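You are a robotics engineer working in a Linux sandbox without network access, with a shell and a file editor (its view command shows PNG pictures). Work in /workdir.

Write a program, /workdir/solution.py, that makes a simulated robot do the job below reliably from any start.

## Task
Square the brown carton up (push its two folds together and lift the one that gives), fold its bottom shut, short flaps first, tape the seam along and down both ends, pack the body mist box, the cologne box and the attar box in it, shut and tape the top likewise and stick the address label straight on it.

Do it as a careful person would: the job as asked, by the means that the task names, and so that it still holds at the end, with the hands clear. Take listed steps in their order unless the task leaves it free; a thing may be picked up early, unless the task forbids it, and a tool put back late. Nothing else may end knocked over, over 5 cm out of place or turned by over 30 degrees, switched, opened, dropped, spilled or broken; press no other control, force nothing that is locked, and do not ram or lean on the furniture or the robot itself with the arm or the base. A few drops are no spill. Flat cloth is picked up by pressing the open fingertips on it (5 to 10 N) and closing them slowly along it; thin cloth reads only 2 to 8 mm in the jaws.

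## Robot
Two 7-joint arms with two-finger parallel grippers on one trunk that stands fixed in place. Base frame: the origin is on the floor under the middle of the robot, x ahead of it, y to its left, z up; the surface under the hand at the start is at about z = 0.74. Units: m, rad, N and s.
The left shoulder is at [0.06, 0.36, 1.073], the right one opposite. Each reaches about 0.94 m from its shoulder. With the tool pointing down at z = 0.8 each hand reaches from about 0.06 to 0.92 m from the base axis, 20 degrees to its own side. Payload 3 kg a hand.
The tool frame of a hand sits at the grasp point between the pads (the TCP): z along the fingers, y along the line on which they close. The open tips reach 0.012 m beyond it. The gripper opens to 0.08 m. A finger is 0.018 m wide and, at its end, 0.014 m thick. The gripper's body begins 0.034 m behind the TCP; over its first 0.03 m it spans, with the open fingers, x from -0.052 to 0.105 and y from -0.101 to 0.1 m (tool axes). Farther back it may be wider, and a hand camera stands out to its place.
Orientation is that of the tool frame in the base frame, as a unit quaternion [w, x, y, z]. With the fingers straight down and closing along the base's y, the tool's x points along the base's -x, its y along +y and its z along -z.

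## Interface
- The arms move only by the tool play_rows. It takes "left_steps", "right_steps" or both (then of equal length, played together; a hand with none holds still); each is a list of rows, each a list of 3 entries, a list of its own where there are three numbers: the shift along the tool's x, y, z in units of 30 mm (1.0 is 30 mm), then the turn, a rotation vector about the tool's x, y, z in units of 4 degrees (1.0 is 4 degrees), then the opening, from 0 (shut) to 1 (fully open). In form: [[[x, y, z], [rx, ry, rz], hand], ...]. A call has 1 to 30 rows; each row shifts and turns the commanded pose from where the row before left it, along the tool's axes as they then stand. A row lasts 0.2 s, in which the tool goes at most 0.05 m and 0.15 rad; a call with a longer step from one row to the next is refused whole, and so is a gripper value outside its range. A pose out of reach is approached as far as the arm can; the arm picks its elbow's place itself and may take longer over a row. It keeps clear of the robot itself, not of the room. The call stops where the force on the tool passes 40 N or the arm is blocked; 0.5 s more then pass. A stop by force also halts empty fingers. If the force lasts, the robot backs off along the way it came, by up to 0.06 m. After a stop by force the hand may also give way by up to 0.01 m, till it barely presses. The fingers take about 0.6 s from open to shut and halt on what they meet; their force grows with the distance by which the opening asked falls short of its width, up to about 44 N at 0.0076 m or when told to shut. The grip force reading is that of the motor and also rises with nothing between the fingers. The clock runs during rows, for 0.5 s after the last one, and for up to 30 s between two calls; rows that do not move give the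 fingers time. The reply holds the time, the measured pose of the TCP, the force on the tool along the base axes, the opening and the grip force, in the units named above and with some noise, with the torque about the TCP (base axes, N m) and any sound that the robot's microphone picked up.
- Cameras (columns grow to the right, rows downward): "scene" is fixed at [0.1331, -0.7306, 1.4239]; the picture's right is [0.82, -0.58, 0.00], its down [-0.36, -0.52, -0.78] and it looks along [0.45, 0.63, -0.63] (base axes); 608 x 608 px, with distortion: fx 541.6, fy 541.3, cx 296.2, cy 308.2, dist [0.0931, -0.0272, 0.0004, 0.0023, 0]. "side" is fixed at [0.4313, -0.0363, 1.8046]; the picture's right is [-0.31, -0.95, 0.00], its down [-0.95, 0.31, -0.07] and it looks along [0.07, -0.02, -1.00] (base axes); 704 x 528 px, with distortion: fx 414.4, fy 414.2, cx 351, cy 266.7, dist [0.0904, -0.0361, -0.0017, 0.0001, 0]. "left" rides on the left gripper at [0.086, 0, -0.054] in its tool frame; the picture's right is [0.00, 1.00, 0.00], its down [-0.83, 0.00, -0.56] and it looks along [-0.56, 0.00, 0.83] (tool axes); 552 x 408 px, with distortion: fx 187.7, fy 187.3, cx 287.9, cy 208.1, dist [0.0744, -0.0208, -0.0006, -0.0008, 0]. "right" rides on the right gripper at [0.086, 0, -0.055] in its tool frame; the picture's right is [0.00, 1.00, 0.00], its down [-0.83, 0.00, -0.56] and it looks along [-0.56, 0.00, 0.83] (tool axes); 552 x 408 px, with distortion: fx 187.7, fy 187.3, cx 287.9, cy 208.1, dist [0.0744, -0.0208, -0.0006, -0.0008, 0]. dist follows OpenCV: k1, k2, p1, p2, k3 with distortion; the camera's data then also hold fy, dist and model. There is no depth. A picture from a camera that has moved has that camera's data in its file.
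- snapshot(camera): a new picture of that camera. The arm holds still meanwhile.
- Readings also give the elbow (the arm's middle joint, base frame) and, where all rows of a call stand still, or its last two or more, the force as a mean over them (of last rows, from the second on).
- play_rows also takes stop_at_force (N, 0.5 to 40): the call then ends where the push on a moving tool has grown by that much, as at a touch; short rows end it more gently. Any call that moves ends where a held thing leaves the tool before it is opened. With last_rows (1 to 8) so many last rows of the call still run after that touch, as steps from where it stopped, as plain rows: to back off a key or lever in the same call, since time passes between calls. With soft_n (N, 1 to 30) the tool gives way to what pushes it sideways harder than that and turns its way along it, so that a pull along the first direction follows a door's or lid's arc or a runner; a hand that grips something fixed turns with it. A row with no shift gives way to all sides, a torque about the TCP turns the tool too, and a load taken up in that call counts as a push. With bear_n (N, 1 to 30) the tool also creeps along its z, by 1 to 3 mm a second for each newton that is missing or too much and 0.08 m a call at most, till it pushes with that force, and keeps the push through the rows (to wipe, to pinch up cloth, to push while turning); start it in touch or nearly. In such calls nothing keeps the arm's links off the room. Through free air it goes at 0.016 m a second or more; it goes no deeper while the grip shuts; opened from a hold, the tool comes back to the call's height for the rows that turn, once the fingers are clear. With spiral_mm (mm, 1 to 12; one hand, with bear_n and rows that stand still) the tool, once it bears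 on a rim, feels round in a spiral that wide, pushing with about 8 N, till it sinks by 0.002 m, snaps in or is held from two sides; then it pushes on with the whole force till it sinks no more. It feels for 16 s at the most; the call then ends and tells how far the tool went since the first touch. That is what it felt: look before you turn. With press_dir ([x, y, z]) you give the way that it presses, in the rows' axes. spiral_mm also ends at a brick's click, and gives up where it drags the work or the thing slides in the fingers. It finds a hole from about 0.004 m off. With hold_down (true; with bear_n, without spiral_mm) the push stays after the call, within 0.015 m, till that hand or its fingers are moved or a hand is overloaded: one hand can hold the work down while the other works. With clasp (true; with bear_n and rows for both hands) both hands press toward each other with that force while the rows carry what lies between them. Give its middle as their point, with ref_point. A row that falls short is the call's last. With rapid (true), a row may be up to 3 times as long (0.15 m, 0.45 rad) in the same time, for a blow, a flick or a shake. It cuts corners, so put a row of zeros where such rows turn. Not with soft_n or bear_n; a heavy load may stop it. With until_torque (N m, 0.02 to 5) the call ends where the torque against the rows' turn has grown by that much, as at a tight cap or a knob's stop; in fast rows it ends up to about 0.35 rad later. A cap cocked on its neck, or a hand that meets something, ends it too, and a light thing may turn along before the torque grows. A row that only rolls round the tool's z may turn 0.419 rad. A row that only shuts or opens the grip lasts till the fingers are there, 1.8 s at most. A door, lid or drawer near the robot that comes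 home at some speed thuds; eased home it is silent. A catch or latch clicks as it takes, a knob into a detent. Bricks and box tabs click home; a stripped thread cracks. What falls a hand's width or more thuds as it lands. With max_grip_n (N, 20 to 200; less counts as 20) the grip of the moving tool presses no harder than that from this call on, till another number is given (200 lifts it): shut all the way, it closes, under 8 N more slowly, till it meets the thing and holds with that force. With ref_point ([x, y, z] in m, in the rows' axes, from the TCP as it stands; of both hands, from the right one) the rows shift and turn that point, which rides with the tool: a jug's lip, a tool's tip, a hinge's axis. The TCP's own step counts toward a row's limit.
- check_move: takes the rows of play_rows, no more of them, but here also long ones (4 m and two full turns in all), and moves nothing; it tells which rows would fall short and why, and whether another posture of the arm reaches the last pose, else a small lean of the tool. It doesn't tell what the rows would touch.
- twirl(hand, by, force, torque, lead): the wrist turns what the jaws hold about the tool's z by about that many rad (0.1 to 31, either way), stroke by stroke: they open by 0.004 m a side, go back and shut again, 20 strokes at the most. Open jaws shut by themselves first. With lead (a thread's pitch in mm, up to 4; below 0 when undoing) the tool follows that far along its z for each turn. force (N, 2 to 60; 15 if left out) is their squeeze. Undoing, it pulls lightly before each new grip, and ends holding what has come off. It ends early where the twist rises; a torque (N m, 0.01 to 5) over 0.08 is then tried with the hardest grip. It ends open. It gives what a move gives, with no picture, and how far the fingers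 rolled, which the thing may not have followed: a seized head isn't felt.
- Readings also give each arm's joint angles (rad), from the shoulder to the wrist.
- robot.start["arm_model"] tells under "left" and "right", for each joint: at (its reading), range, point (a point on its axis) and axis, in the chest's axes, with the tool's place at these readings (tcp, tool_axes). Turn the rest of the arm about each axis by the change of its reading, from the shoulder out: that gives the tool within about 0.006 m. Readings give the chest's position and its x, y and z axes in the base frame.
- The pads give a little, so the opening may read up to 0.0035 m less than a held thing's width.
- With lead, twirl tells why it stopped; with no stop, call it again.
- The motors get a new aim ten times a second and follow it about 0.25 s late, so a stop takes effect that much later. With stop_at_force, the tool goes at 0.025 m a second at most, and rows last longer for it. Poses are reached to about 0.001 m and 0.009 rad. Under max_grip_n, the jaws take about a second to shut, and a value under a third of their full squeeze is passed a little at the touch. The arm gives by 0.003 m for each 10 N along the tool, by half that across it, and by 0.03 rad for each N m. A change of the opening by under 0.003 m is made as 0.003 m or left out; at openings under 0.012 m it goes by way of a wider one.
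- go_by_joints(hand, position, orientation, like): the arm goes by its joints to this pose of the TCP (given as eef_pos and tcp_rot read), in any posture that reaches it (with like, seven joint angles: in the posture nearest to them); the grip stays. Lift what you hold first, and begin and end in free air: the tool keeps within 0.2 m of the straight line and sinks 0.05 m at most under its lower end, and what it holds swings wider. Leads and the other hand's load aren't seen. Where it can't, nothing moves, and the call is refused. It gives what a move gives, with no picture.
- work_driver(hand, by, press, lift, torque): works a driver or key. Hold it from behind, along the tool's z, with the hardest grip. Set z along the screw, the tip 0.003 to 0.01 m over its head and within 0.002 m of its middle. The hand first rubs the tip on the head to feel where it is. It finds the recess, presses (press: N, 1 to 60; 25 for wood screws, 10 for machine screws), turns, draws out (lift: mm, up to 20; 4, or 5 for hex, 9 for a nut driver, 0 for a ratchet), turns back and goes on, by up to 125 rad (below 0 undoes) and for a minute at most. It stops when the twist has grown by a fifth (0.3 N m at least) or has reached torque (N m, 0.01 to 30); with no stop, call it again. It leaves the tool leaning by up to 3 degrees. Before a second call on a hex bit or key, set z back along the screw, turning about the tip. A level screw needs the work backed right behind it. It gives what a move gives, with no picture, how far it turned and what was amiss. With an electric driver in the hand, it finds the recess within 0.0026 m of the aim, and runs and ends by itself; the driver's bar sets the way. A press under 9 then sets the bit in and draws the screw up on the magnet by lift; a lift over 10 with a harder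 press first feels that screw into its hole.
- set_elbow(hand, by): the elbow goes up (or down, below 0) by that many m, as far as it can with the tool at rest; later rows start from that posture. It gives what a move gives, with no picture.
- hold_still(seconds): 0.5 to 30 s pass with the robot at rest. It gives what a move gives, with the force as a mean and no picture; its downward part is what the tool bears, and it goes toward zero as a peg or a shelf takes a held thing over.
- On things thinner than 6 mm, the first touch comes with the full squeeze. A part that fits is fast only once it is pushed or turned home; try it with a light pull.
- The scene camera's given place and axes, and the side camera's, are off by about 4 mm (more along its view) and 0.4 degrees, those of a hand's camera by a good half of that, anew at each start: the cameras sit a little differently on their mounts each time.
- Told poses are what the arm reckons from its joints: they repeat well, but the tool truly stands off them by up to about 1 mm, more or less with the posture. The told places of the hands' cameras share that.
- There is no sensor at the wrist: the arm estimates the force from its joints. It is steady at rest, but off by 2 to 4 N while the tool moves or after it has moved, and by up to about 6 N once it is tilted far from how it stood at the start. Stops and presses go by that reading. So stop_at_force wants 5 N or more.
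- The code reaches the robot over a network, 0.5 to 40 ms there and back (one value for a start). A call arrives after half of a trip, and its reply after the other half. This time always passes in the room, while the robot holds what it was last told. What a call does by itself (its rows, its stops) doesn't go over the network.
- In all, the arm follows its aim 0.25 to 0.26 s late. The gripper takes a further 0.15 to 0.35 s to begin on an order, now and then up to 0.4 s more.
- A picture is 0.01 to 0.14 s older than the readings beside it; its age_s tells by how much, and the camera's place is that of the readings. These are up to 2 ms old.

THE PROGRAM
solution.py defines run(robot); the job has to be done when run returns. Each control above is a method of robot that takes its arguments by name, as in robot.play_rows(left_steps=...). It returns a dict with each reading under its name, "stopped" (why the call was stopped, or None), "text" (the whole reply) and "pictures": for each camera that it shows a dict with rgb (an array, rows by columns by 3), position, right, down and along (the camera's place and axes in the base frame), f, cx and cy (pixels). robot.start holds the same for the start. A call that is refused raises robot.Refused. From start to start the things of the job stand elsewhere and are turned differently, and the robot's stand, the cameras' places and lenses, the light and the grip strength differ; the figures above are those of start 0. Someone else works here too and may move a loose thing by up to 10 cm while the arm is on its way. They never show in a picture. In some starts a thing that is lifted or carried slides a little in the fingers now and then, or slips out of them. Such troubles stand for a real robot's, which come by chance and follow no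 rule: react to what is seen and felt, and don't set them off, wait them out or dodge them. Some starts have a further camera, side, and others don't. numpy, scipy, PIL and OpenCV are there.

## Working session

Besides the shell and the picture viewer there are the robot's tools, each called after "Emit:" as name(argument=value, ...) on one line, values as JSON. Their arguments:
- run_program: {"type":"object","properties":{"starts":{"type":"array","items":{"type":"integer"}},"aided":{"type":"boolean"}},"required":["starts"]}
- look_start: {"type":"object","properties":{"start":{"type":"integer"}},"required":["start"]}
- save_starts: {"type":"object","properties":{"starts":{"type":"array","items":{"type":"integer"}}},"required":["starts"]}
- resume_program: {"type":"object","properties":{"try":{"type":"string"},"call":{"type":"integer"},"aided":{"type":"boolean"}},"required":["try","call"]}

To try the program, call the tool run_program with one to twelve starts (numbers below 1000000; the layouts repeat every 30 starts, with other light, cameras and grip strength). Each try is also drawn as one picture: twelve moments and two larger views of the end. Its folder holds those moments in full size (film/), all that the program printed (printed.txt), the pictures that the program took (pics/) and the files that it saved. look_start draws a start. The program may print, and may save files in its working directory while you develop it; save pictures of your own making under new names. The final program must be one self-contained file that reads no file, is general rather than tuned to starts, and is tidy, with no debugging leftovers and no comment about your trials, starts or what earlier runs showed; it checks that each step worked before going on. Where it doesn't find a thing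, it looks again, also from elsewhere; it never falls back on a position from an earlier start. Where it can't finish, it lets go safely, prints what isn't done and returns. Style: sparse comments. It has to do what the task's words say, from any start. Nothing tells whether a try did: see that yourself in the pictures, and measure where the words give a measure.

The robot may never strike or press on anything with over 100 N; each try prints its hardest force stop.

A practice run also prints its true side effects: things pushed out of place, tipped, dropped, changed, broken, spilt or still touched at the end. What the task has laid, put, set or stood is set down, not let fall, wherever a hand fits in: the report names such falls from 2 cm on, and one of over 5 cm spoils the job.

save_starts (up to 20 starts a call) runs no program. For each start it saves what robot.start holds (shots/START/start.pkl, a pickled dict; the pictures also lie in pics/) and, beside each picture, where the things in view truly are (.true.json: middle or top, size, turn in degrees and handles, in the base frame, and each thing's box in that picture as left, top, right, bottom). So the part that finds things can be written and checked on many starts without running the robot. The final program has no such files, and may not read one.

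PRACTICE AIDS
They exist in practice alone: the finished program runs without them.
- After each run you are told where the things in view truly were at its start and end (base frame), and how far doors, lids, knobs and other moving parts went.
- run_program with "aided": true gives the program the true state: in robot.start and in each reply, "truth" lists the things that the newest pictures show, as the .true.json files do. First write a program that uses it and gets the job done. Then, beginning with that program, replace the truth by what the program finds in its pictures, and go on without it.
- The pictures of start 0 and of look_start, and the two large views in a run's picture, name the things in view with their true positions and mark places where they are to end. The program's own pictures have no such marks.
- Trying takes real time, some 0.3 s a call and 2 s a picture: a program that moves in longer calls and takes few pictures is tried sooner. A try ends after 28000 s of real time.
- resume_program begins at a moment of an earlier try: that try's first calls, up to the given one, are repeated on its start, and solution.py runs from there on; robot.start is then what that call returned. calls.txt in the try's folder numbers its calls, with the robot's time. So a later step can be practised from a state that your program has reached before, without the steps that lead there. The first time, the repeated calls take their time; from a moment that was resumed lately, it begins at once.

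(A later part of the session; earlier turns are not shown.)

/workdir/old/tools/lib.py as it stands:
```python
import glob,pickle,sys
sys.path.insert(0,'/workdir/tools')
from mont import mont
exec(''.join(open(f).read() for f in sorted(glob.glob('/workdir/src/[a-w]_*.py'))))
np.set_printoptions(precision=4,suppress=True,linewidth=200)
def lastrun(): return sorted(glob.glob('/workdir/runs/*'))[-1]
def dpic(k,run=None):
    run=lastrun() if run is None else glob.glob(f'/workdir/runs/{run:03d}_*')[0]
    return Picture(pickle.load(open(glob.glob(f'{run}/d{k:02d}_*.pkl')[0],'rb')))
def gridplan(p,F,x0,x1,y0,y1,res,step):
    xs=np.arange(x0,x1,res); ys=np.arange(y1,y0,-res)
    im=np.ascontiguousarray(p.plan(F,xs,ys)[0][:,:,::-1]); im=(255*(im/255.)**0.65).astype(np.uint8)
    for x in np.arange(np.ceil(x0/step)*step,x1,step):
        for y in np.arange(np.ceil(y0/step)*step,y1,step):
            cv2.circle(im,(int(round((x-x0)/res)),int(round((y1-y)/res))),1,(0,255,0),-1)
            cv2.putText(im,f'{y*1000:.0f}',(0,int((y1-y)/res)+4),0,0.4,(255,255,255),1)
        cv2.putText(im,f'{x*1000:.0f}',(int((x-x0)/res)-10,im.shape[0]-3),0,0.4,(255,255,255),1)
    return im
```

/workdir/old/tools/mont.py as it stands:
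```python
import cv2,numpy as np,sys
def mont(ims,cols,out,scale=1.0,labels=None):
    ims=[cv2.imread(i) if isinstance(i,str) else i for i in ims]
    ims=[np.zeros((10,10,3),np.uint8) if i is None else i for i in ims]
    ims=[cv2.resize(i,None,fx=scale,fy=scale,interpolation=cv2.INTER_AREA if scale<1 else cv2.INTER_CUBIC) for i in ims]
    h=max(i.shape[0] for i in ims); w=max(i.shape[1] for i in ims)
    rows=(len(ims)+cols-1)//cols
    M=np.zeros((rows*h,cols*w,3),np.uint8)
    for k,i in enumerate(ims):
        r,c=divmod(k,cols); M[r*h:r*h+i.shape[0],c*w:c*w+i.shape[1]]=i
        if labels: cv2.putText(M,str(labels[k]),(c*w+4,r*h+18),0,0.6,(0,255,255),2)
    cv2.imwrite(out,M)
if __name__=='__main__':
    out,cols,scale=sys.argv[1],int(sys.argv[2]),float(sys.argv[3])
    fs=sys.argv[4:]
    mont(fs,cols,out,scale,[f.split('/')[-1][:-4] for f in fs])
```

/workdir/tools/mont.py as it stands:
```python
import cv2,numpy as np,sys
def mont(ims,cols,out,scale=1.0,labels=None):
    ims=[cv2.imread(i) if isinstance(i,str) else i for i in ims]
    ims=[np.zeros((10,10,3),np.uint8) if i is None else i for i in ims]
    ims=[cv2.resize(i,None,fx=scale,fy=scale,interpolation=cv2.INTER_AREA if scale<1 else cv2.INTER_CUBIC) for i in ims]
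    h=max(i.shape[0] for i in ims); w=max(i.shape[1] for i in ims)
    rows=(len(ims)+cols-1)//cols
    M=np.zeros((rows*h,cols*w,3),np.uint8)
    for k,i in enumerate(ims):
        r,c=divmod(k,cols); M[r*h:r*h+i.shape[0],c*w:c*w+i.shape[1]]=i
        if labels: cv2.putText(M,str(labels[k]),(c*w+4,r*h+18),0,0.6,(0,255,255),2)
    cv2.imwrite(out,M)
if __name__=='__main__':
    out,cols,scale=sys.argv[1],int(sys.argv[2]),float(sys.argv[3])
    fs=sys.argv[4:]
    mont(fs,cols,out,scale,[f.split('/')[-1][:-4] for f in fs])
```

```bash
cd /workdir && cat src/a_base.py src/c_arms.py src/e_poses.py src/i_keys.py
```

```text
import contextlib
import functools
import itertools
import math

import cv2
import numpy as np
from scipy import ndimage, optimize
from scipy.spatial.transform import Rotation

L, R = HANDS = "left", "right"
SIDE = {L: 1, R: -1}
X, Y, Z = np.eye(3)
rad, deg = math.radians, math.degrees


class Failed(Exception):
    pass


# ---------------------------------------------------------------- geometry

def sin(degrees):
    return math.sin(rad(degrees))


def cos(degrees):
    return math.cos(rad(degrees))


def vec(*a):
    return np.array(a, float)


def unit(v):
    v = np.asarray(v, float)
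    return v / np.linalg.norm(v)


def wrap(a, period=360.0):
    return (a + period / 2) % period - period / 2


def rot(axis, degrees):
    return Rotation.from_rotvec(unit(axis) * rad(degrees)).as_matrix()


def pose(p=(0, 0, 0), r=None):
    t = np.eye(4)
    t[:3, 3] = p
    if r is not None:
        t[:3, :3] = r
    return t


def shift(x=0.0, y=0.0, z=0.0):
    return pose((x, y, z))


def above(t, height):
    return shift(z=height) @ t


def at_height(t, z):
    return above(t, z - t[2, 3])


def turn(axis, degrees, about=(0, 0, 0)):
    r = rot(axis, degrees)
    return pose(np.asarray(about, float) - r @ np.asarray(about, float), r)


def flat_pose(x, y, z, yaw):
    return pose((x, y, z), rot(Z, yaw))


def inv(t):
    return pose(-t[:3, :3].T @ t[:3, 3], t[:3, :3].T)


def apply(t, p):
    return np.asarray(p, float) @ t[:3, :3].T + t[:3, 3]


def yaw_of(t):
    return deg(math.atan2(t[1, 0], t[0, 0]))


def axes(z, x):
    z = unit(z)
    x = unit(np.asarray(x, float) - np.dot(x, z) * z)
    return np.column_stack([x, np.cross(z, x), z])


def turn_between(a, b):
    return Rotation.from_matrix(a[:3, :3].T @ b[:3, :3]).as_rotvec()


def blend(a, b, f):
    r = a[:3, :3] @ Rotation.from_rotvec(turn_between(a, b) * f).as_matrix()
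    return pose(a[:3, 3] + (b[:3, 3] - a[:3, 3]) * f, r)


def gap(a, b):
    return np.linalg.norm(a[:3, 3] - b[:3, 3]), np.linalg.norm(turn_between(a, b))


def alike(a, b, distance, degrees):
    return gap(a, b)[0] < distance and abs(wrap(yaw_of(a) - yaw_of(b), 180)) < degrees


def down(yaw):
    """Fingers down; at yaw 0 the camera is on the robot's side of them."""
    return rot(Z, yaw) @ axes(-Z, -X)


def leaning(about_x, about_y, yaw):
    return Rotation.from_rotvec(np.radians([about_x, about_y, 0])).as_matrix() @ down(yaw)


def lean_and_yaw(t, near):
    axis = np.cross(-Z, t[:3, 2])
    size = np.linalg.norm(axis)
    lean = axis[:2] / max(size, 1e-9) * deg(math.atan2(size, -t[2, 2]))
    upright = (leaning(*lean, 0) @ down(0).T).T @ t[:3, :3]
    return np.append(lean, near + wrap(yaw_of(upright) + 180 - near))


# ---------------------------------------------------------------- arms

HIGH = 1.05


class Arms:
    """Turns poses in the base frame into rows and keeps track of what was commanded."""

    def __init__(self, robot):
        self.robot = robot
        self.last = robot.start
        self.chains = {h: Chain(robot.start["arm_model"][h], robot.start["chest position"]) for h in HANDS}
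        self.aim = {h: self.measured(h) for h in HANDS}
        self.opening = {h: min(0.08, self.width(h)) for h in HANDS}
        self.jolted = set()
        self.heard = ""

    def measured(self, hand):
        w, x, y, z = self.last[hand + "_tcp_rot"]
        return pose(self.last[hand + "_eef_pos"], Rotation.from_quat([x, y, z, w]).as_matrix())

    def width(self, hand):
        return self.last[hand + "_grip_width"]

    def squeeze(self, hand):
        return self.last[hand + "_finger_force"]

    def force(self, hand):
        return np.array(self.last[hand + "_wrist_force"])

    def joints(self, hand):
        return np.array(self.last[hand + "_joint angles"])

    def play(self, steps, **options):
        """steps: for each hand a list of (pose, opening), one for each row."""
        count = len(next(iter(steps.values())))
        size = math.ceil(count / math.ceil(count / 30))
        for first in range(0, count, size):
            rows = {}
            for hand, path in steps.items():
                at, rows[hand + "_steps"] = self.aim[hand], []
                for t, opening in path[first:first + size]:
                    move = at[:3, :3].T @ (t[:3, 3] - at[:3, 3]) / 0.03
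                    spin = np.degrees(turn_between(at, t)) / 4
                    rows[hand + "_steps"].append([move.tolist(), spin.tolist(), min(1.0, float(opening) / 0.08)])
                    at = t
                self.aim[hand], self.opening[hand] = at, opening
            try:
                self.last = self.robot.play_rows(**rows, **options)
            except self.robot.Refused as why:
                self.last = {**self.last, "stopped": str(why), "text": ""}
            self.heard += " ".join(line for line in self.last["text"].splitlines() if line.startswith("heard"))
            self.check(steps)

    def check(self, hands):
        why = self.last["stopped"]
        astray = any(d > 0.02 or a > 0.15 for d, a in (gap(self.aim[h], self.measured(h)) for h in hands))
        if not why and (astray or "out of reach" in self.last["text"]):
            why = "a pose was out of reach"
        if why:
            self.aim.update({h: self.measured(h) for h in hands})
            self.jolted.update(hands)
            raise Failed(why)

    def move(self, left=None, right=None, speed=0.22, spin=0.7, grip=None, rest=0, **options):
        """Goes through one pose or a list of poses with either hand or both in step."""
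        paths = {h: np.reshape(p, (-1, 4, 4)) for h, p in ((L, left), (R, right)) if p is not None}
        opening = {h: self.opening[h] if grip is None else grip for h in paths}
        at = {h: self.aim[h] for h in paths}
        steps = {h: [] for h in paths}
        for k in range(max(map(len, paths.values()))):
            to = {h: p[min(k, len(p) - 1)] for h, p in paths.items()}
            need = max(max(d / speed, a / spin) for d, a in (gap(at[h], to[h]) for h in paths))
            count = max(1, math.ceil(need / 0.2 - 1e-6))
            for h in paths:
                steps[h] += [(blend(at[h], to[h], (i + 1) / count), opening[h]) for i in range(count)]
            at = to
        for h in paths:
            steps[h] += steps[h][-1:] * rest
        self.play(steps, **options)

    def both(self, pairs, **options):
        self.move(*np.swapaxes(np.reshape(pairs, (-1, 2, 4, 4)), 0, 1), **options)

    def feel(self, force, **goals):
        """Goes slowly and stops at a touch of that force. True if it did."""
        try:
            self.move(**goals, speed=0.024, stop_at_force=force)
        except Failed:
            return True
        return False

    def swing(self, hand, goal):
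        """A straight way to the goal that turns the wrist the way round that keeps it within its range."""
        at, chain = self.aim[hand], self.chains[hand]
        start = lean_and_yaw(at, 0)
        end = lean_and_yaw(goal, start[2])
        ways = [[pose(at[:3, 3] + (goal[:3, 3] - at[:3, 3]) * f, leaning(*(start + (e - start) * f)))
                 for f in np.linspace(0, 1, 9)] for e in (end, end - Z * math.copysign(360, end[2] - start[2]))]
        twists = np.unwrap(chain.postures(ways)[0][:, 6].reshape(2, -1))
        twists = twists[:, -1] - twists[:, 0] + self.joints(hand)[6]
        return ways[np.abs(twists - EASY[6]).argmin()]

    def travel(self, left=None, right=None, speed=0.22, spin=0.7, **options):
        """Goes through free air."""
        ways = {h: self.swing(h, goal) for h, goal in ((L, left), (R, right)) if goal is not None}
        ways = {h: [way[0], *self.chains[h].within_reach(way[1:])] for h, way in ways.items()}
        need = max(max(d / speed, a / spin) for way in ways.values() for d, a in map(gap, way, way[1:]))
        stages = np.linspace(0, 8, math.ceil(8 * need / 0.2 + 1e-3) + 1)[1:] - 1e-9
        self.move(**{h: [blend(way[int(s)], way[int(s) + 1], s % 1) for s in stages] for h, way in ways.items()},
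                  speed=speed * 1.02, spin=spin * 1.02, **options)
        for hand in self.jolted & set(ways):
            self.aim[hand] = self.measured(hand)
            self.jolted.remove(hand)
        for hand in ways:
            self.unwind(hand)

    def rise(self, *hands, level=HIGH):
        low = {h: at_height(self.aim[h], level) for h in hands if self.aim[h][2, 3] < level - 0.01}
        if low:
            self.move(**{h: self.chains[h].within_reach([blend(self.aim[h], t, 0.5), t]) for h, t in low.items()}, speed=0.18)

    def reach(self, left=None, right=None, level=HIGH, **options):
        """Goes up, across and down to the poses, slowly at the end."""
        goals = {h: t for h, t in ((L, left), (R, right)) if t is not None}
        self.rise(*goals, level=level)
        for hand in goals:
            self.unwind(hand, beyond=0.7)
        self.travel(**{h: above(t, max(0, level - t[2, 3])) for h, t in goals.items()}, **options)
        drop = max(level - t[2, 3] for t in goals.values())
        if drop > 0:
            heights = [z for z in (0.035, 0.02, 0.01) if z < drop] + [0]
            self.move(**{h: [blend(t, self.aim[h], z / drop) for z in heights] for h, t in goals.items()}, speed=0.15)

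    def rest(self, *hands):
        other = [self.aim[h][1, 3] for h in HANDS if h not in hands]
        self.reach(**{h: pose((0.48, SIDE[h] * (0.33 + max(SIDE[h] * y for y in [0] + other)), 1.1), down(-45 * SIDE[h]))
                      for h in hands})
        for hand in hands:
            self.unwind(hand, freely=True)

    def grip(self, hands, opening, force=200):
        self.move(**{h: self.aim[h] for h in hands}, grip=opening, rest=5, max_grip_n=force)

    def press(self, starts, towards, force, give, reach=0.012, first=0.0):
        """From poses just clear of a thing, the hands go on until each pushes with that force. Returns how far.

        give is how far a hand yields for each newton; the first step is `first` longer.
        """
        self.move(**starts, speed=0.05, rest=2)
        idle = {h: self.force(h) for h in starts}
        depth = {h: first + 0.6 * force * give for h in starts}
        for _ in range(10):
            self.move(**{h: pose(towards[h] * depth[h]) @ starts[h] for h in starts}, speed=0.015, rest=2)
            missing = {h: force - (idle[h] - self.force(h)) @ towards[h] for h in starts}
            if all(-0.5 * force < m < 0.2 * force for m in missing.values()):
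                break
            depth = {h: depth[h] + 0.8 * missing[h] * give for h in starts}
            if max(depth.values()) > first + force * give + reach:
                raise Failed("a hand met nothing where it was to press")
        return depth

    def unwind(self, hand, beyond=0.25, freely=False):
        """Brings a twisted arm back to its comfortable posture; unless freely, in steps that hardly move the hand."""
        t, chain, now = self.aim[hand], self.chains[hand], self.joints(hand)
        easy = chain.postures(t)[0][0]
        twist = np.abs(easy - now).max()
        if twist <= beyond:
            return
        count = round(twist / 0.5)
        way, margins = chain.postures([t] * (count + 1), np.linspace(now, easy, count + 1))
        if np.abs(np.diff(way, axis=0)).max() > 0.9 or margins[1:].min() < 0:
            way = [now, easy] if freely else []
        x, y, z, w = Rotation.from_matrix(t[:3, :3]).as_quat()
        for joints in way[1:]:
            try:
                self.last = self.robot.go_by_joints(hand=hand, position=t[:3, 3].tolist(), orientation=[w, x, y, z],
                                                    like=joints.tolist())
            except self.robot.Refused:
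                return
            self.check([hand])


# ---------------------------------------------------------------- the things, and how the hands meet them
# The standing carton's frame has x along the seam, toward where the tape ends, and lies at the height of its rim.
# A pair holds the left and the right hand's pose.

TABLE = 0.74
CARD, FLAP = 0.0035, 0.0705
INNER = vec(0.1, 0.07, 0)
OUTER = INNER + CARD
SIDES = -X, X, -Y, Y
UPENDED, UPRIGHT = TABLE + 0.168, TABLE + 0.1
SHUT = 0.0055
TIP = 0.012
FLAT = vec(0.1685, 0.122, 0)
BOX = vec(0.05, 0.026, 0.018)
LABEL = vec(0.038, 0.04, 0)
FEEDER = 0.075
GUN = "tape gun"
HANDLE = vec(-0.088, -0.0178, 0.0303)
HUB = vec(0.0356, 0.0093, 0.054)
ROLLER = vec(0.1363, -0.0485, 0.029)
GUN_GRIP = pose((-0.04, -0.0175, 0.029), down(0))
GUN_SHAPE = np.vstack([balls(np.linspace((-0.14, -0.0175, 0.029), (-0.03, -0.0175, 0.029), 6), 0.017),
                       balls([HUB + (0.03 * cos(a), 0.03 * sin(a), -0.025) for a in range(0, 360, 45)], 0.032),
                       balls(np.linspace((0.02, -0.04, 0.029), (0.13, -0.04, 0.029), 4), 0.029)])
BOX_SHAPE = balls(grid([-0.032, 0, 0.032], [-0.008, 0.008], [0.018]), 0.021)
LABEL_GRIP = pose((0.032, -0.031, FEEDER), axes((-cos(38), 0, -sin(38)), -Y))


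def rectangle(half, z):
    return vec((-1, -1, 0), (1, -1, 0), (1, 1, 0), (-1, 1, 0)) * half + Z * z


def hoops(*outlines):
    return balls(np.vstack([np.linspace(c, np.roll(c, -1, 0), 9).reshape(-1, 3) for c in outlines]), 0)


def carton_shape(rim):
    return hoops(*(rectangle(OUTER, z) for z in (TABLE - rim + 0.02, TABLE - rim + 0.07, FLAP)))


def on_flap(out, angle, along, off=0.0):
    """A point on the flap at the side `out`, folded in by that angle, `off` its inner face."""
    hinge = out * INNER + Z * CARD * abs(out[1])
    return hinge + (Z * cos(angle) - out * sin(angle)) * along + (out * cos(angle) + Z * sin(angle)) * off


def tips_at(point, out, tilt):
    """The hand leans toward `out` by tilt, with its camera on that side."""
    return pose(point, axes(-Z * cos(tilt) - out * sin(tilt), out * cos(tilt) - Z * sin(tilt))) @ shift(z=-TIP)


def corners_at(point, out, tilt):
    """The leading corners of both fingertips at a point."""
    return tips_at(point, out, tilt) @ shift(0.009 if tilt <= 90 else -0.009)


def dragging(height):
    return vec(*(tips_at(out * 0.115 + Z * height, out, 0) for out in (-X, X)))


def at_folds(gap_width):
    return vec(corners_at(vec(-0.166 - gap_width, 0, 0.0035), -X, 8), corners_at(vec(0.165 + gap_width, 0, 0.0068), X, 16))


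def lifting_fold(angle):
    return vec(at_folds(0)[0], corners_at(vec(0.03 + 0.135 * cos(angle), 0, 0.004 + 0.14 * sin(angle)), X, 20))


def between_folds(angle, tilts=(90, 90), gap_width=0.0):
    """The hands at the two folds of the carton, which is open by that angle, in the frame of the line between them."""
    half = math.hypot(0.1 + 0.07 * cos(angle), 0.07 * sin(angle)) + gap_width
    return vec(*(corners_at(out * half, out, tilt) for out, tilt in zip((-X, X), tilts)))


def pushing(inside, height, tilt=0):
    """The back of one finger of each open hand on a short flap, the other finger outside the wall."""
    hand = turn(X, -tilt) @ pose(Z * TIP, axes(-Z, -Y))
    return vec(*(pose(out * (INNER[0] - inside + 0.056) + (0, -0.03 * sin(tilt), height + 0.009 * sin(tilt))) @ hand
                 for out in (-X, X)))


def pinching(height):
    return vec(*(tips_at(vec(0.05, 0.072, 0) * s + Z * (0.044 + height), X * s, 15) for s in (-1, 1)))


def on_edge(out, angle):
    return tips_at(on_flap(out, angle, FLAP, CARD), out, np.interp(angle, (-30, 0, 56, 90), (50, 45, 42, 27)) + 5 * out[1])


def splaying(axis, angle):
    tilt = np.interp(angle, (-100, -50, 16), (-10, 0, 30 if axis[1] else 10))
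    return vec(*(tips_at(on_flap(out, angle, 0.058, -0.009 * abs(cos(angle + tilt))), out, tilt) for out in (-axis, axis)))


def raising(angle):
    return vec(*(corners_at(on_flap(out, angle, FLAP, CARD) - Z * 0.014, out, tilt) for out, tilt in ((-Y, 0), (Y, 22))))


def clasping(gap_width, tilt):
    """The open fingers astride two opposite upright edges, in the frame of the line between them."""
    return vec(*(corners_at(out * (0.1106 + gap_width) + Z * math.copysign(0.009, 90 - tilt), out, tilt) for out in (-X, X)))


def rolling(along, height, facing, slope, depth=0.0):
    """The hand with the gun, whose roller is pressed `depth` into a point of the seam's plane."""
    centre = vec(along, 0, SHUT + height) + vec(cos(facing), 0, sin(facing)) * (depth - 0.0155)
    return pose(centre, axes(Y, vec(cos(slope), 0, sin(slope)))) @ pose(-ROLLER) @ GUN_GRIP


def lifting(place, grip, squeeze):
    """The hand's way up with a thing. The gun would droop in weak fingers, so these first tip it up on its edge."""
    roll = deg(math.acos(np.clip(squeeze / 30, 0.6, 1))) * (grip is GUN_GRIP)
    yaw = np.clip(-15 - yaw_of(place), -45, 0) * roll / 50
    return [above(place @ turn(Z, yaw * part) @ turn(X, roll * part, -0.06 * Y) @ grip, z)
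            for part, z in [(0.25, 0), (0.5, 0), (0.8, 0)] * (roll > 0) + [(1, 0.02)]]


def fetching(place, goal, camera):
    """The hand's way with the fallen gun, from a grip with the camera toward that end until it lies right side up.

    A gun on its edge is tipped over where it is. An upturned one hangs by its handle's end and is drawn over its nose.
    """
    side = round(place[2, 2])
    grip = pose(HANDLE + X * (0.048 if side > 0 else -0.045), axes(-Z * (side or 1), camera))
    if side > 0:
        way = [above(goal @ grip, z) for z in (0.24, 0.02, 0)]
    elif side == 0:
        end, along = apply(place, grip[:3, 3]), unit(np.cross(place[:3, 2], Z))
        grip = pose(end + Z * 0.007, axes(-Z, along * camera[0]))
        return [above(turn(along, roll, vec(*end[:2], TABLE)) @ grip, z) for roll, z in ((0, 0), (0, 0.03), (42, 0.055), (42, 0.045))]
    else:
        arc = [(0, 0, 0.09), (0, 40, 0.01), *((angle, 40 * cos(angle), 0) for angle in range(10, 81, 10)), (84.4, 0, 0)]
        way = [goal @ pose((0.225 - 0.36 * sin(angle), HANDLE[1], 0.295 * cos(angle) + z), rot(Y, -tilt) @ axes(-Z, -camera))
               for angle, tilt, z in arc]
    return [place @ grip, *way]


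def box_grip(offset=0.036, roll=0, pitch=0):
    return shift(offset, 0, 0.034) @ turn(X, roll) @ turn(Y, pitch) @ pose(r=axes(-Z, X))


def box_in(along, roll, pitch, floor):
    """A box lies across the carton with one end just over the floor: the hand does not fit in any deeper."""
    box = pose(r=Rotation.from_rotvec(np.radians([-pitch, roll, 0])).as_matrix() @ rot(Z, -90))
    corner = min(rectangle(BOX, 0), key=lambda c: apply(box, c)[2])
    low, hand = apply(box, corner), box @ box_grip()
    return shift(along + corner[1] - low[0], -0.028 - hand[1, 3], TABLE - UPRIGHT + floor - low[2]) @ hand


def labelling(height, back=0.0):
    return pose((0.031, -0.005, SHUT + height), axes((0, -cos(18), -sin(18)), X)) @ shift(z=-0.07 - back)


FOLD_LINE = shift(z=-0.0455) @ turn(Z, 38) @ turn(X, -90)
OVERBEND = 134
ON_SHORT_FLAPS = pose((0, -0.035, 0.0075), axes(-Z, -Y))
OVER_NEAR_FLAP = shift(0, -0.04, 0.092) @ ON_SHORT_FLAPS
ON_SEAM = pose((0.03, 0, SHUT + 0.0023), axes(-Z, X - Y)) @ turn(Y, -15) @ shift(z=-TIP)
BESIDE_SEAM = tips_at(vec(0, -0.053, SHUT + 0.005), -Y, 36)
ON_LABEL = tips_at(vec(0, 0.013, SHUT + 0.004), -Y, 25)
LABEL_HELD = inv(pose(r=axes(-X, -Y))) @ turn(X, -8) @ turn(Y, -9) @ flat_pose(-0.033, 0.033, 0, -3.5)
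LABEL_PLACE = flat_pose(0, 0.033, SHUT, 90)
BOX_PLACES = box_in(0.063, -18, 21, 0.008), box_in(-0.063, 18, 21, 0.008), box_in(0, 0, 25, 0.007)
# The roller's way: along the seam, height over the top, the direction in which it presses, the gun's slope.
UP_FIRST_END = [(-0.1035, height, 0, -70) for height in (-0.044, -0.026, -0.007)]
ONTO_SEAM = [(-0.0955, 0, -90, -72), (-0.08, 0, -90, -76), (-0.06, 0, -90, -80)]
ALONG_SEAM = [(along, 0, -90, slope) for along, slope in ((-0.025, -92), (0.01, -103), (0.045, -115), (0.075, -127), (0.099, -138))]
DOWN_SECOND_END = [(0.1035, height, -180, -142) for height in (-0.009, -0.026, -0.043)]
ROUND_FIRST_EDGE = [(*UP_FIRST_END[-1], 0.006), (-0.1035, 0, -30, -70, 0.008), (-0.1035, 0, -70, -70, 0.011),
                    (*ONTO_SEAM[0], 0.011)]
ROUND_SECOND_EDGE = [(0.102, 0, -90, -140, 0.003), (0.1035, 0, -135, -142, 0.006), (0.1035, 0, -180, -142, 0.008),
                     (*DOWN_SECOND_END[0], 0.007)]
CUTTING = [(0.1035, -0.043, -180, slope) for slope in range(-136, -116, 3)]


# ---------------------------------------------------------------- what each stage asks of the arms
# A key holds, for one hand or both, a pose in the carton's frame and the shape of the hand with its load.

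def pair_keys(opening, *pairs):
    return [{hand: (t, hand_shape(opening)) for hand, t in zip(HANDS, pair)} for pair in pairs]


def room_for(frame, keys):
    return np.vstack([moved(frame @ t, shape) for key in keys for t, shape in key.values()])


# The line between two opposite upright edges, about which the carton is turned over: before and after.
DIAGONAL = shift(z=-0.051) @ turn(Z, 31.75)
TURNED_DIAGONAL = shift(z=-0.041) @ turn(Z, -31.75) @ turn(X, 180)
WITH_GUN = np.vstack([hand_shape(0.02), moved(inv(GUN_GRIP), GUN_SHAPE)])
WITH_BOX = np.vstack([hand_shape(0.05), balls(grid(np.linspace(-0.06, 0.06, 5), [0], [0.012]), 0.035)])
FLAT_SHAPE = hoops(rectangle(FLAT, 0.005), rectangle(FLAT * 0.6, 0.005))
RISING_SHAPE = hoops(*(rectangle(FLAT, z) for z in (0.005, 0.04, FEEDER)))
OVERBENT_SHAPE = hoops(*(apply(turn(Z, 38), vec((-0.075, 0, z), (0.073, -0.145, z), (0.075, 0, z), (-0.073, 0.145, z)))
                         for z in (-0.15, -0.093, FLAP)))
SPLAYED_SHAPE = np.vstack([carton_shape(UPRIGHT), hoops(*(rectangle(OUTER + out * FLAP, 0) for out in (X, Y)))])
DRAGGING = pair_keys(0.07, dragging(0.005), dragging(0.1))
SQUEEZING = pair_keys(0.05, at_folds(0.014), above(at_folds(0.014), 0.1), lifting_fold(25))
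ERECTING = pair_keys(0.05, FOLD_LINE @ between_folds(OVERBEND), FOLD_LINE @ between_folds(60, gap_width=0.02))
CARRYING = pair_keys(0.06, pinching(0))
FOLDING = pair_keys(0.08, pushing(-0.02, 0.045), pushing(0.024, -0.024))
SHUTTING = pair_keys(0.08, (ON_SHORT_FLAPS, on_edge(Y, -10)), (ON_SHORT_FLAPS, on_edge(Y, 56)),
                     (OVER_NEAR_FLAP, on_edge(Y, 56)), (on_edge(-Y, -15), on_edge(Y, 56)),
                     (on_edge(-Y, 28), on_edge(Y, 88))) + [
    {L: (left, hand_shape(0.08)), R: (rolling(*point), WITH_GUN)}
    for left, point in ((ON_SEAM, (*UP_FIRST_END[0][:3], -65, -0.02)), (ON_SEAM, UP_FIRST_END[0]), (ON_SEAM, ONTO_SEAM[-1]),
                        (BESIDE_SEAM, DOWN_SECOND_END[-1]), (BESIDE_SEAM, (*CUTTING[2], -0.03)))]
LIFTING = pair_keys(0.036, *(DIAGONAL @ clasping(width, 76) for width in (0, 0.025)))
LOWERING = pair_keys(0.036, *(TURNED_DIAGONAL @ clasping(width, 104) for width in (0, 0.025)))
PACKING = pair_keys(0.04, *(splaying(axis, angle) for axis in (X, Y) for angle in (16, -90)), pushing(-0.08, 0.02, 20),
                    pushing(0.024, -0.02, 20), raising(-65), raising(15)) + [{L: (t, hand_shape(0.06))} for t in BOX_PLACES] + CARRYING
LABELLING = pair_keys(0.03, (ON_LABEL, labelling(0)), (ON_LABEL, labelling(0, 0.04)))
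AT_GUN = [{R: (shift(z=-back), hand_shape(0.06))} for back in (0, 0.06)]
AT_BOX = [{L: (shift(z=-back), hand_shape(0.07))} for back in (0, 0.06, 0.12, 0.25)]
# For each stage: the height of the rim, the yaws to choose from, the keys, and the carton's shape.
STAGES = {"erect": (UPENDED, range(-144, -111, 8), ERECTING + FOLDING + CARRYING, OVERBENT_SHAPE),
          "bottom": (UPENDED, range(-200, -111, 8), SHUTTING + LIFTING + CARRYING, carton_shape(UPENDED)),
          "turned": (UPRIGHT, range(-84, -51, 8), LOWERING + CARRYING, carton_shape(UPRIGHT)),
          "pack": (UPRIGHT, range(-152, -95, 8), PACKING, SPLAYED_SHAPE),
          "top": (UPRIGHT, range(-200, -111, 8), SHUTTING + LABELLING + CARRYING, carton_shape(UPRIGHT))}
SPLAYED = -50, -50, -40, -40
PACKING_GRIPS = vec(*(turn(Z, yaw) @ box_grip() for yaw in (0, 180)))
PARKING_GRIPS = vec(*(turn(Z, yaw) @ box_grip(offset, roll, pitch)
                      for pitch, offset, roll, yaw in grid((0, -25, 25), (0, 0.03, -0.03), (0, 15, -15), (0, 180))))
```

```bash
cd /workdir && cat src/dev.py tools/lib.py; ls runs/064_start89 | tail -30
```

```text
# ---- DEV
import time as _time, pickle as _pickle, sys as _sys, traceback as _tb, zlib as _z, base64 as _b64
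np.set_printoptions(precision=4, suppress=True, linewidth=200)
_LOG = open("log.txt", "w"); _REC = open("rec.pkl", "wb"); _T0 = _time.time()
_RESUME = _HOOK = None; _UPTO = 99; _STRICT = False; _FAILS = 4; _PEEK = ()
def log(*a):
    print(*a, file=_LOG); _LOG.flush()
def _where(n=2):
    f = _sys._getframe(); out = []
    while f:
        if isinstance(f.f_locals.get('self'), (Job, Roller, Scene)) and f.f_code.co_name not in ('attempt', 'shoot') and f.f_code.co_name[0] not in '_<': out.append(f.f_code.co_name)
        f = f.f_back
    return '.'.join(out[:n])
class Spy:
    def __init__(s, robot):
        s._r = robot; s.start = robot.start; s.Refused = robot.Refused; s.n = s.fails = 0; s.truth = {}; s.fresh = set(); s.seen = {}; s.k = 0; s.last = robot.start; s.take(robot.start); s.brief(); s.tag = ''
    def take(s, r):
        if r.get("truth"):
            s.fresh = set()
            for t in r["truth"]:
                n = t["name"].replace("brown carton ", ""); s.truth[n] = t; s.fresh.add(n)
    def __getattr__(s, name):
        f = getattr(s._r, name)
        def g(**kw):
            s.n += 1
            try: r = f(**kw)
            except s.Refused as e:
                log(f"!#{s.n} {name} REFUSED {e}"); raise
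            s.take(r)
            if "clock" in r:
                s.last = r; w = _where()
                _pickle.dump((name, kw, {**{k: v for k, v in r.items() if k != "pictures"}, 'call': s.n, 'where': w}), _REC); _REC.flush()
                extra = [l[:140] for l in r["text"].split("\n") if not l.startswith(("left_", "right_", "chest", "clock", "left joints", "right joints", "stops so far"))]
                hs = [h for h in (L, R) if h + "_steps" in kw or kw.get("hand") == h] or [L, R]
                bad = any(not e.startswith('heard') or 'thud' in e for e in extra)
                log(f"{'!' * bad}#{s.n} {w}{'/J' * (name == 'go_by_joints')} t={r['clock']}", *[f"{h[0].upper()}{r[h+'_eef_pos']} F{np.round(r[h+'_wrist_force']).astype(int).tolist()} w{r[h+'_grip_width']}".replace(", ", ",") for h in hs], *extra, s.brief())
            return r
        return g
    def brief(s):
        out = []
        for n in sorted(s.fresh, key=lambda n: n.split()[1:2] + [n]):
            t = s.truth[n]
            if "now" in t: k, x, v = "".join(w[0] for w in n.split()[:2]), vec(t['now'] / 2.5), f"{t['now']:.0f}"
            else:
                c = t.get('centre', t.get('top')); k = n.replace("brown ", "").replace("red tape ", "").replace("address ", "")[:6]
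                x = vec(*np.array(c) / 0.0015, t.get('yaw', 0) / 1.5, t.get('tilt', 0) / 1.5); v = f"{np.round(np.array(c) * 1000).astype(int).tolist()}y{t.get('yaw'):.0f}t{t.get('tilt')}".replace(" ", "")
            if k in ("bw", "lw", "inside"):
                if k == "inside" or "right wall" in s.fresh: continue
                a = t['now'] if k == 'lw' else 180 - t['now']; k, x, v = "rw", vec(a / 2.5), f"{a:.0f}"
            if n in ("label feeder", "carton leaflet"): k = n[-6:]
            if k not in s.seen: s.seen[k] = x
            if np.abs(s.seen[k] - x).max() > 1: out.append(f"{k}={v}"); s.seen[k] = x
        return "| " + " ".join(out) if out else ""
    def snapshot(s, camera, tag=None):
        r = s.__getattr__("snapshot")(camera=camera); p = dict(r["pictures"][camera]); s.k += 1; tag = tag or _where()
        name = f"d{s.k:03d}_{tag}_{camera}"
        cv2.imwrite(name + ".png", p.pop("rgb")[:, :, ::-1]); p["truth"] = dict(s.truth); p["fresh"] = set(s.fresh); p["call"] = s.n
        if camera in HANDS: p['tool'] = s.job.arms.measured(camera); p['opening'] = s.job.arms.width(camera); sc = s.job.scene; p['belief'] = (sc.carton, sc.skew, sc.flaps.copy(), dict(sc.places))
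        _pickle.dump(p, open(name + ".pkl", "wb")); log("pic", s.k, tag, camera, s.brief())
        return r
def _true(T, n):
    k = {'flat carton': 'brown carton', 'tape gun': 'red tape gun', 'label': 'address label', 'leaflet': 'carton leaflet'}.get(n, n)
    if k not in T: return None
    F = flat_pose(*T[k]['centre'], T[k]['yaw'] + 90 * ('box' in n))
    return F @ shift(0.07) if n == 'flat carton' else F
def _fmt(K): return f'({K[0,3]:.3f},{K[1,3]:.3f},{yaw_of(K):.0f})'
def _err(K, T): return '' if T is None else f' err {(K[0,3]-T[0,3])*1000:.0f},{(K[1,3]-T[1,3])*1000:.0f},{wrap(yaw_of(K)-yaw_of(T),180):.1f}'
_see, _see_carton, _fit, _spot = Scene.see, Scene.see_carton, fit, spot; _Q = []
def fit(*a):
    r = _fit(*a); _Q.append(f'{r[1]:.2f}'); return r
def spot(*a):
    r = _spot(*a); _Q.append(f's{r[1]:.2f}'); return r
def _see2(self, name, *a, **k):
    _Q.clear(); r = _see(self, name, *a, **k)
    log('@see', name, *_Q, _fmt(self.places[name]) + _err(self.places[name], _true(self.arms.robot.truth, name)) if r else 'NOT SEEN'); return r
def _see_carton2(self, *a, **k):
    _Q.clear(); r = _see_carton(self, *a, **k); t = self.arms.robot.truth.get('brown carton')
    log('@carton', self.arms.robot.k, *_Q, _fmt(self.carton) + _err(self.carton, t and flat_pose(*t['centre'], t['yaw']) @ shift(-0.07 * sin(self.arms.robot.truth['right wall']['now'] - 90), math.copysign(0.0717, t['centre'][2] - 0.83))) + f' skew {self.skew:.0f} {self.flaps.round().astype(int).tolist()}' if r else 'NOT SEEN'); return r
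Scene.see, Scene.see_carton = _see2, _see_carton2
def _watch(n):
    f = getattr(Scene, n)
    def g(self, *a):
        _Q.clear(); r = f(self, *a); log('@' + n, self.arms.robot.k, *[x for x in a if isinstance(x, str)], *_Q[-2:], _fmt(r) if np.ndim(r) else r); return r
    setattr(Scene, n, g)
for _n in 'still_there', 'between_hands', 'is_taped', 'is_packed', 'see_label': _watch(_n)
_let_go = Job.let_go
def _let_go2(self):
    e = _sys.exc_info()[1]
    log('!FAILED', str(e)[:70], *[f.name for f in _tb.extract_tb(e.__traceback__) if f.name not in ('attempt', 'need', 'play', 'check', 'move')]); self.arms.robot.snapshot('scene', 'fail')
    self.arms.robot.fails += 1
    if _STRICT or self.arms.robot.fails > _FAILS: raise KeyError(e)
    _let_go(self)
Job.let_go = _let_go2
def run(robot):
    spy = Spy(robot); first = 0
    if _RESUME:
        st = _pickle.loads(_z.decompress(_b64.b64decode(_RESUME))); spy.start = st['start']; first = st['k']; spy.n = st['n']; spy.truth = st['truth']; spy.seen = st['seen']
    job = spy.job = Job(spy)
    if _RESUME:
        job.__dict__.update(st['job']); job.scene.__dict__.update(st['scene']); job.arms.__dict__.update(st['arms'])
    if _HOOK: job.arms.last = robot.start; job.arms.aim = {h: job.arms.measured(h) for h in HANDS}; job.arms.opening = {h: job.arms.width(h) for h in HANDS}; exec(_HOOK)
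    strip = lambda r: {k: v for k, v in r.items() if k not in ('pictures', 'truth')}
    for k, (name, step) in list(enumerate(job.steps()))[first:_UPTO]:
        job.arms.last = strip(job.arms.last); but = lambda o, *n: {a: b for a, b in o.__dict__.items() if a not in n}
        open(f'state{k:02d}.z', 'wb').write(_z.compress(_pickle.dumps(dict(k=k, n=spy.n, start=strip(spy.start), truth=spy.truth, seen=spy.seen, job=but(job, 'arms', 'scene'), scene=but(job.scene, 'arms'), arms=but(job.arms, 'robot', 'chains')))))
        log(f'== {k} {name} call {spy.n} real {_time.time() - _T0:.0f}', *([s[0] + _fmt(v) for s, v in job.stands.items()] if k == 1 else []))
        try: job.attempt(step)
        except (Failed, KeyError, robot.Refused) as e:
            print('Stopped at', k, name, str(e)[:100]); log('!STOP', k, repr(e)[:100]); return
        except Exception:
            log('!CRASH', _tb.format_exc()); raise
        if k in _PEEK: spy.snapshot('scene', f'after{k}')
    job.arms.rest(*HANDS); log('== done real', round(_time.time() - _T0))
import glob,pickle,sys,time,os
sys.path.insert(0,'/workdir/tools')
from mont import mont
exec(''.join(open(f).read() for f in sorted(glob.glob('/workdir/src/[a-w]_*.py'))))
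np.set_printoptions(precision=4,suppress=True,linewidth=200)
def lastrun(): return sorted(glob.glob('/workdir/runs/*'))[-1]
def raw(f):
    d=pickle.load(open(f[:-4]+'.pkl','rb')); d['rgb']=np.ascontiguousarray(cv2.imread(f[:-4]+'.png')[:,:,::-1]); return d
def files(run,pat='*'): return sorted(glob.glob(f'{run}/d*{pat}*.pkl'))
def rundir(n,s=''): return sorted(glob.glob(f'/workdir/runs/{n:03d}_start{s}' if s!='' else f'/workdir/runs/{n:03d}_*'))
def tpose(t): return flat_pose(*t.get('centre',t.get('top')),t['yaw'])
SURV=sorted([d for n in (34,35,36) for d in rundir(n)],key=lambda d:int(d.split('start')[1]))
def gridplan(p,F,x0,x1,y0,y1,res,step):
    xs=np.arange(x0,x1,res); ys=np.arange(y1,y0,-res)
    U,V=np.meshgrid(xs,ys); q=p.project(apply(F,np.stack([U,V,0*U],-1))).astype(np.float32); im=cv2.remap(np.ascontiguousarray(p.rgb[:,:,::-1]),q[...,0],q[...,1],cv2.INTER_CUBIC); im=(255*(im/255.)**0.65).astype(np.uint8)
    for x in np.arange(np.ceil(x0/step)*step,x1,step):
        for y in np.arange(np.ceil(y0/step)*step,y1,step):
            cv2.circle(im,(int(round((x-x0)/res)),int(round((y1-y)/res))),1,(0,255,0),-1)
            cv2.putText(im,f'{y*1000:.0f}',(0,int((y1-y)/res)+4),0,0.4,(255,255,255),1)
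        cv2.putText(im,f'{x*1000:.0f}',(int((x-x0)/res)-10,im.shape[0]-3),0,0.4,(255,255,255),1)
    return im
def recs(d):
    f=open(d+'/rec.pkl','rb'); out=[]
    try:
        while 1: out.append(pickle.load(f))
    except EOFError: return out
def picture(f,mount=None):
    r=raw(f); h=f[:-4].split('_')[-1]
    if 'tool' not in r:
        d=os.path.dirname(f); t=float(open(d+'/calls.txt').read().split('\n')[r['call']-1].split()[1]); s=[x[2] for x in recs(d) if x[2]['clock']<=t+0.11][-1]
        r['tool']=pose(s[h+'_eef_pos'],Rotation.from_quat(np.roll(s[h+'_tcp_rot'],-1)).as_matrix()); r['opening']=s[h+'_grip_width']
    p=Picture(r,r['tool'],r['opening'])
    if mount is not None: p.correct(mount[h])
    p.rgb=r['rgb']; p.truth=r['truth']; p.tool=r['tool']; p.fresh=r['fresh']; return p
def classes(p):
    im=np.zeros(p.rgb.shape,np.uint8)
    for k,c in dict(table=(90,60,30),card=(60,130,190),tape=(0,255,0),crimson=(160,0,255),red=(0,0,255),yellow=(0,255,255),navy=(255,60,60),white=(255,255,255),black=(110,110,110)).items(): im[p.masks[k]>0.5]=c
    im[p.clear<0.5]//=3; return im
def drawn(p,faces,im=None):
    im=np.ascontiguousarray(p.rgb[:,:,::-1]) if im is None else im
    for q in p.project(rims(faces)).reshape(-1,2): cv2.circle(im,tuple(np.int32(q.round()).tolist()),0,(0,255,0),-1)
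    return im
def tr(T,n):
    k={'flat carton':'brown carton','tape gun':'red tape gun','label':'address label','leaflet':'carton leaflet'}.get(n,n)
    if k not in T: return None
    F=tpose(T[k])
    if n=='flat carton': F=F@shift(0.07)
    return vec(F[0,3],F[1,3],yaw_of(F)+(90 if 'box' in n else 0))
def err(v,t,n): e=v-t; return vec(e[0]*1000,e[1]*1000,wrap(e[2],180 if 'box' in n else 360))
def camerr(p,v):
    C=pose(p.at,p.axes); return C@inv(pose(v[:3],Rotation.from_rotvec(np.radians(v[3:6])).as_matrix()))@inv(C)
def mounts(d): return {h:np.median(sum([mount_errors(picture(f)) for f in files(d,h)[:2]],[]) or [0*X],0) for h in HANDS}
def ktrue(T):
    t=T['brown carton']; up=t['centre'][2]<0.83; sk=(T['right wall']['now']-90); K=flat_pose(*t['centre'][:2],UPRIGHT if up else UPENDED,t['yaw'])@shift(-0.07*sin(sk),(0.00175+0.07*cos(sk))*(-1 if up else 1)); sk*=-1 if up else 1
    e='top' if up else 'bottom'; g=lambda n:[v['now'] for k,v in T.items() if k.startswith(n) and e in k][0]
    return K,sk,[g('left'),g('right'),*((g('back'),g('front')) if up else (g('front'),g('back')))]
def meas(r,h): return pose(r[h+'_eef_pos'],Rotation.from_quat(np.roll(r[h+'_tcp_rot'],-1)).as_matrix())
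def state(d,k):
    import zlib; return pickle.loads(zlib.decompress(open(f'{d}/state{k:02d}.z','rb').read()))
def track(d):
    k=int(sorted(glob.glob(d+'/state*.z'))[0][-4:-2]); aim=dict(state(d,k)['arms']['aim'])
    for name,kw,r in recs(d):
        for h in HANDS:
            for m,s,_ in kw.get(h+'_steps',[]): aim[h]=aim[h]@pose(np.array(m)*0.03,Rotation.from_rotvec(np.radians(s)*4).as_matrix())
            if r['stopped'] and h+'_steps' in kw: aim[h]=meas(r,h)
        yield r,dict(aim),kw

def unfold(p,K,res=0.0008):
    """end wall, top, end wall in a row"""
    u=np.arange(-0.2035,0.2035,res); v=np.arange(0.08,-0.08,-res); U,V=np.meshgrid(u,v)
    P=np.stack([np.clip(U,-0.1035,0.1035),V,SHUT+0.0015-np.maximum(0,np.abs(U)-0.1035)],-1); q=p.project(apply(K,P)).astype(np.float32)
    im=cv2.remap(np.ascontiguousarray(p.rgb[:,:,::-1]),q[...,0],q[...,1],cv2.INTER_CUBIC); c=apply(inv(K),p.at)
    im[(np.abs(U)>0.1035)&(np.sign(U)*c[0]<0.11)]=0; return im
d092_survey.find_lost_right.pkl
d092_survey.find_lost_right.png
d093_survey.find_lost_left.pkl
d093_survey.find_lost_left.png
d094_survey.find_lost_right.pkl
d094_survey.find_lost_right.png
d095_survey.find_lost_left.pkl
d095_survey.find_lost_left.png
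d096_survey.find_lost_right.pkl
d096_survey.find_lost_right.png
d097_survey.find_lost_left.pkl
d097_survey.find_lost_left.png
d098_survey.find_lost_right.pkl
d098_survey.find_lost_right.png
d099_fail_scene.pkl
d099_fail_scene.png
film
film.png
log.txt
pics
printed.txt
rec.pkl
solution.py
state00.z
state01.z
state02.z
state03.z
state04.z
state05.z
state06.z
```

```bash
cd /workdir && sed -n '/== 6/,$p' runs/064_start89/log.txt | cut -c1-200 | head -40; ls runs/064_start89 | grep -E "d0(4[5-9]|5)" | grep png; python3 tools/mont.py /workdir/tmp/a.png 3 1 runs/064_start89/d09[1357]*.png runs/064_start89/d096*.png runs/064_start89/d099*.png
```

```text
== 6 packing the body mist box call 257 real 685
#258 hover.take t=493.3 L[0.8199,0.3457,1.0508] F[3,-2,0] w0.08 
#259 hover.take t=495.2 L[0.8204,0.3464,0.9148] F[3,-1,0] w0.08 | perfum=[1070,632,802]y-92t0
pic 42 hover.take left 
@see body mist box s0.69 0.91 0.46 0.94 0.32 (0.820,0.312,-90) err 0,1,0.4
#261 take.take_box t=496.8 L[0.82,0.3489,0.8249] F[3,-2,0] w0.08 
pic 43 still_there.g left 
@still_there 43 body mist box left 0.91 True
#263 grasp.take t=498.0 L[0.8195,0.3486,0.8093] F[1,-3,0] w0.07 
#264 grasp.take t=500.1 L[0.8195,0.3483,0.7739] F[2,0,2] w0.07 
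#265 grasp.take t=502.6 L[0.8194,0.3483,0.7739] F[2,0,1] w0.0512 
#266 take.take_box t=503.8 L[0.8193,0.3479,0.7944] F[2,0,-2] w0.0512 | body m=[820,311,778]y0t0
#267 carry.pack t=505.5 L[0.8199,0.3484,0.9798] F[4,-2,-2] w0.0512 | body m=[820,312,964]y0t0
!#268 carry.pack t=507.7 L[0.6218,0.1839,0.99] F[2,-1,1] w0.0129 heard: thud stopped in row 7 (left hand): the held thing left the tool; the commanded pose is now the measured one | carton=[562,-4,792
!FAILED stopped in row 7 (left hand): the held thing left the tool; the comman pack carry reach travel
pic 44 fail scene 
#270 put_down.let_go t=509.8 L[0.6216,0.184,0.99] F[2,-2,3] w0.0108 R[0.4797,-0.3298,1.0997] F[0,-1,1] w0.08 
#271 back_off.let_go t=511.9 L[0.6216,0.184,0.99] F[2,-2,3] w0.0498 
#272 back_off.let_go t=514.2 L[0.6325,0.1808,1.028] F[3,-1,1] w0.0498 R[0.4799,-0.3302,1.1398] F[-1,0,-1] w0.08 
#273 back_off.let_go t=514.9 R[0.4792,-0.3296,1.0998] F[-1,-1,1] w0.08 
#274 back_off.let_go t=515.9 L[0.6319,0.1811,1.0498] F[2,0,0] w0.0498 
#275 back_off.let_go t=517.4 L[0.4799,0.3304,1.0996] F[3,-1,-1] w0.0498 
#276 is_packed.g t=519.4 L[0.5371,0.051,1.05] F[2,1,1] w0.0798 
#277 is_packed.g t=520.5 L[0.5369,0.052,1.0237] F[1,-2,-1] w0.0798 
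pic 45 is_packed.g left 
#279 is_packed.g t=521.5 L[0.537,0.0523,1.0503] F[0,-1,0] w0.0798 
#280 is_packed.g t=522.7 L[0.5514,0.1131,1.05] F[2,-1,1] w0.0798 
#281 is_packed.g t=523.6 L[0.5515,0.1131,1.0377] F[1,-1,1] w0.0798 
pic 46 is_packed.g left 
@is_packed 46 body mist box False
#283 survey.find_lost t=524.6 L[0.5515,0.1131,1.0497] F[3,-1,1] w0.0798 
#284 survey.find_lost t=526.8 L[0.4942,0.1958,1.1312] F[3,0,2] w0.0798 R[0.4942,-0.3522,1.1299] F[0,0,2] w0.08 
pic 47 survey.find_lost left 
pic 48 survey.find_lost right 
#287 survey.find_lost t=529.6 L[0.6197,0.3502,1.1178] F[3,0,2] w0.0798 R[0.6187,-0.5448,1.1186] F[1,1,1] w0.08 
pic 49 survey.find_lost left 
pic 50 survey.find_lost right 
@see body mist box s0.29 0.25 0.18 0.07 0.20 0.53 0.46 0.52 0.08 NOT SEEN
#290 survey.find_lost t=532.5 L[0.6653,0.1017,1.1177] F[3,-2,1] w0.0798 R[0.6795,-0.2419,1.1178] F[-1,-1,0] w0.08 
pic 51 survey.find_lost left 
d045_is_packed.g_left.png
d046_is_packed.g_left.png
d047_survey.find_lost_left.png
d048_survey.find_lost_right.png
d049_survey.find_lost_left.png
d050_survey.find_lost_right.png
d051_survey.find_lost_left.png
d052_survey.find_lost_right.png
d053_survey.find_lost_left.png
d054_survey.find_lost_right.png
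d055_fail_scene.png
d056_is_packed.g_left.png
d057_is_packed.g_left.png
d058_survey.find_lost_left.png
d059_survey.find_lost_right.png
```

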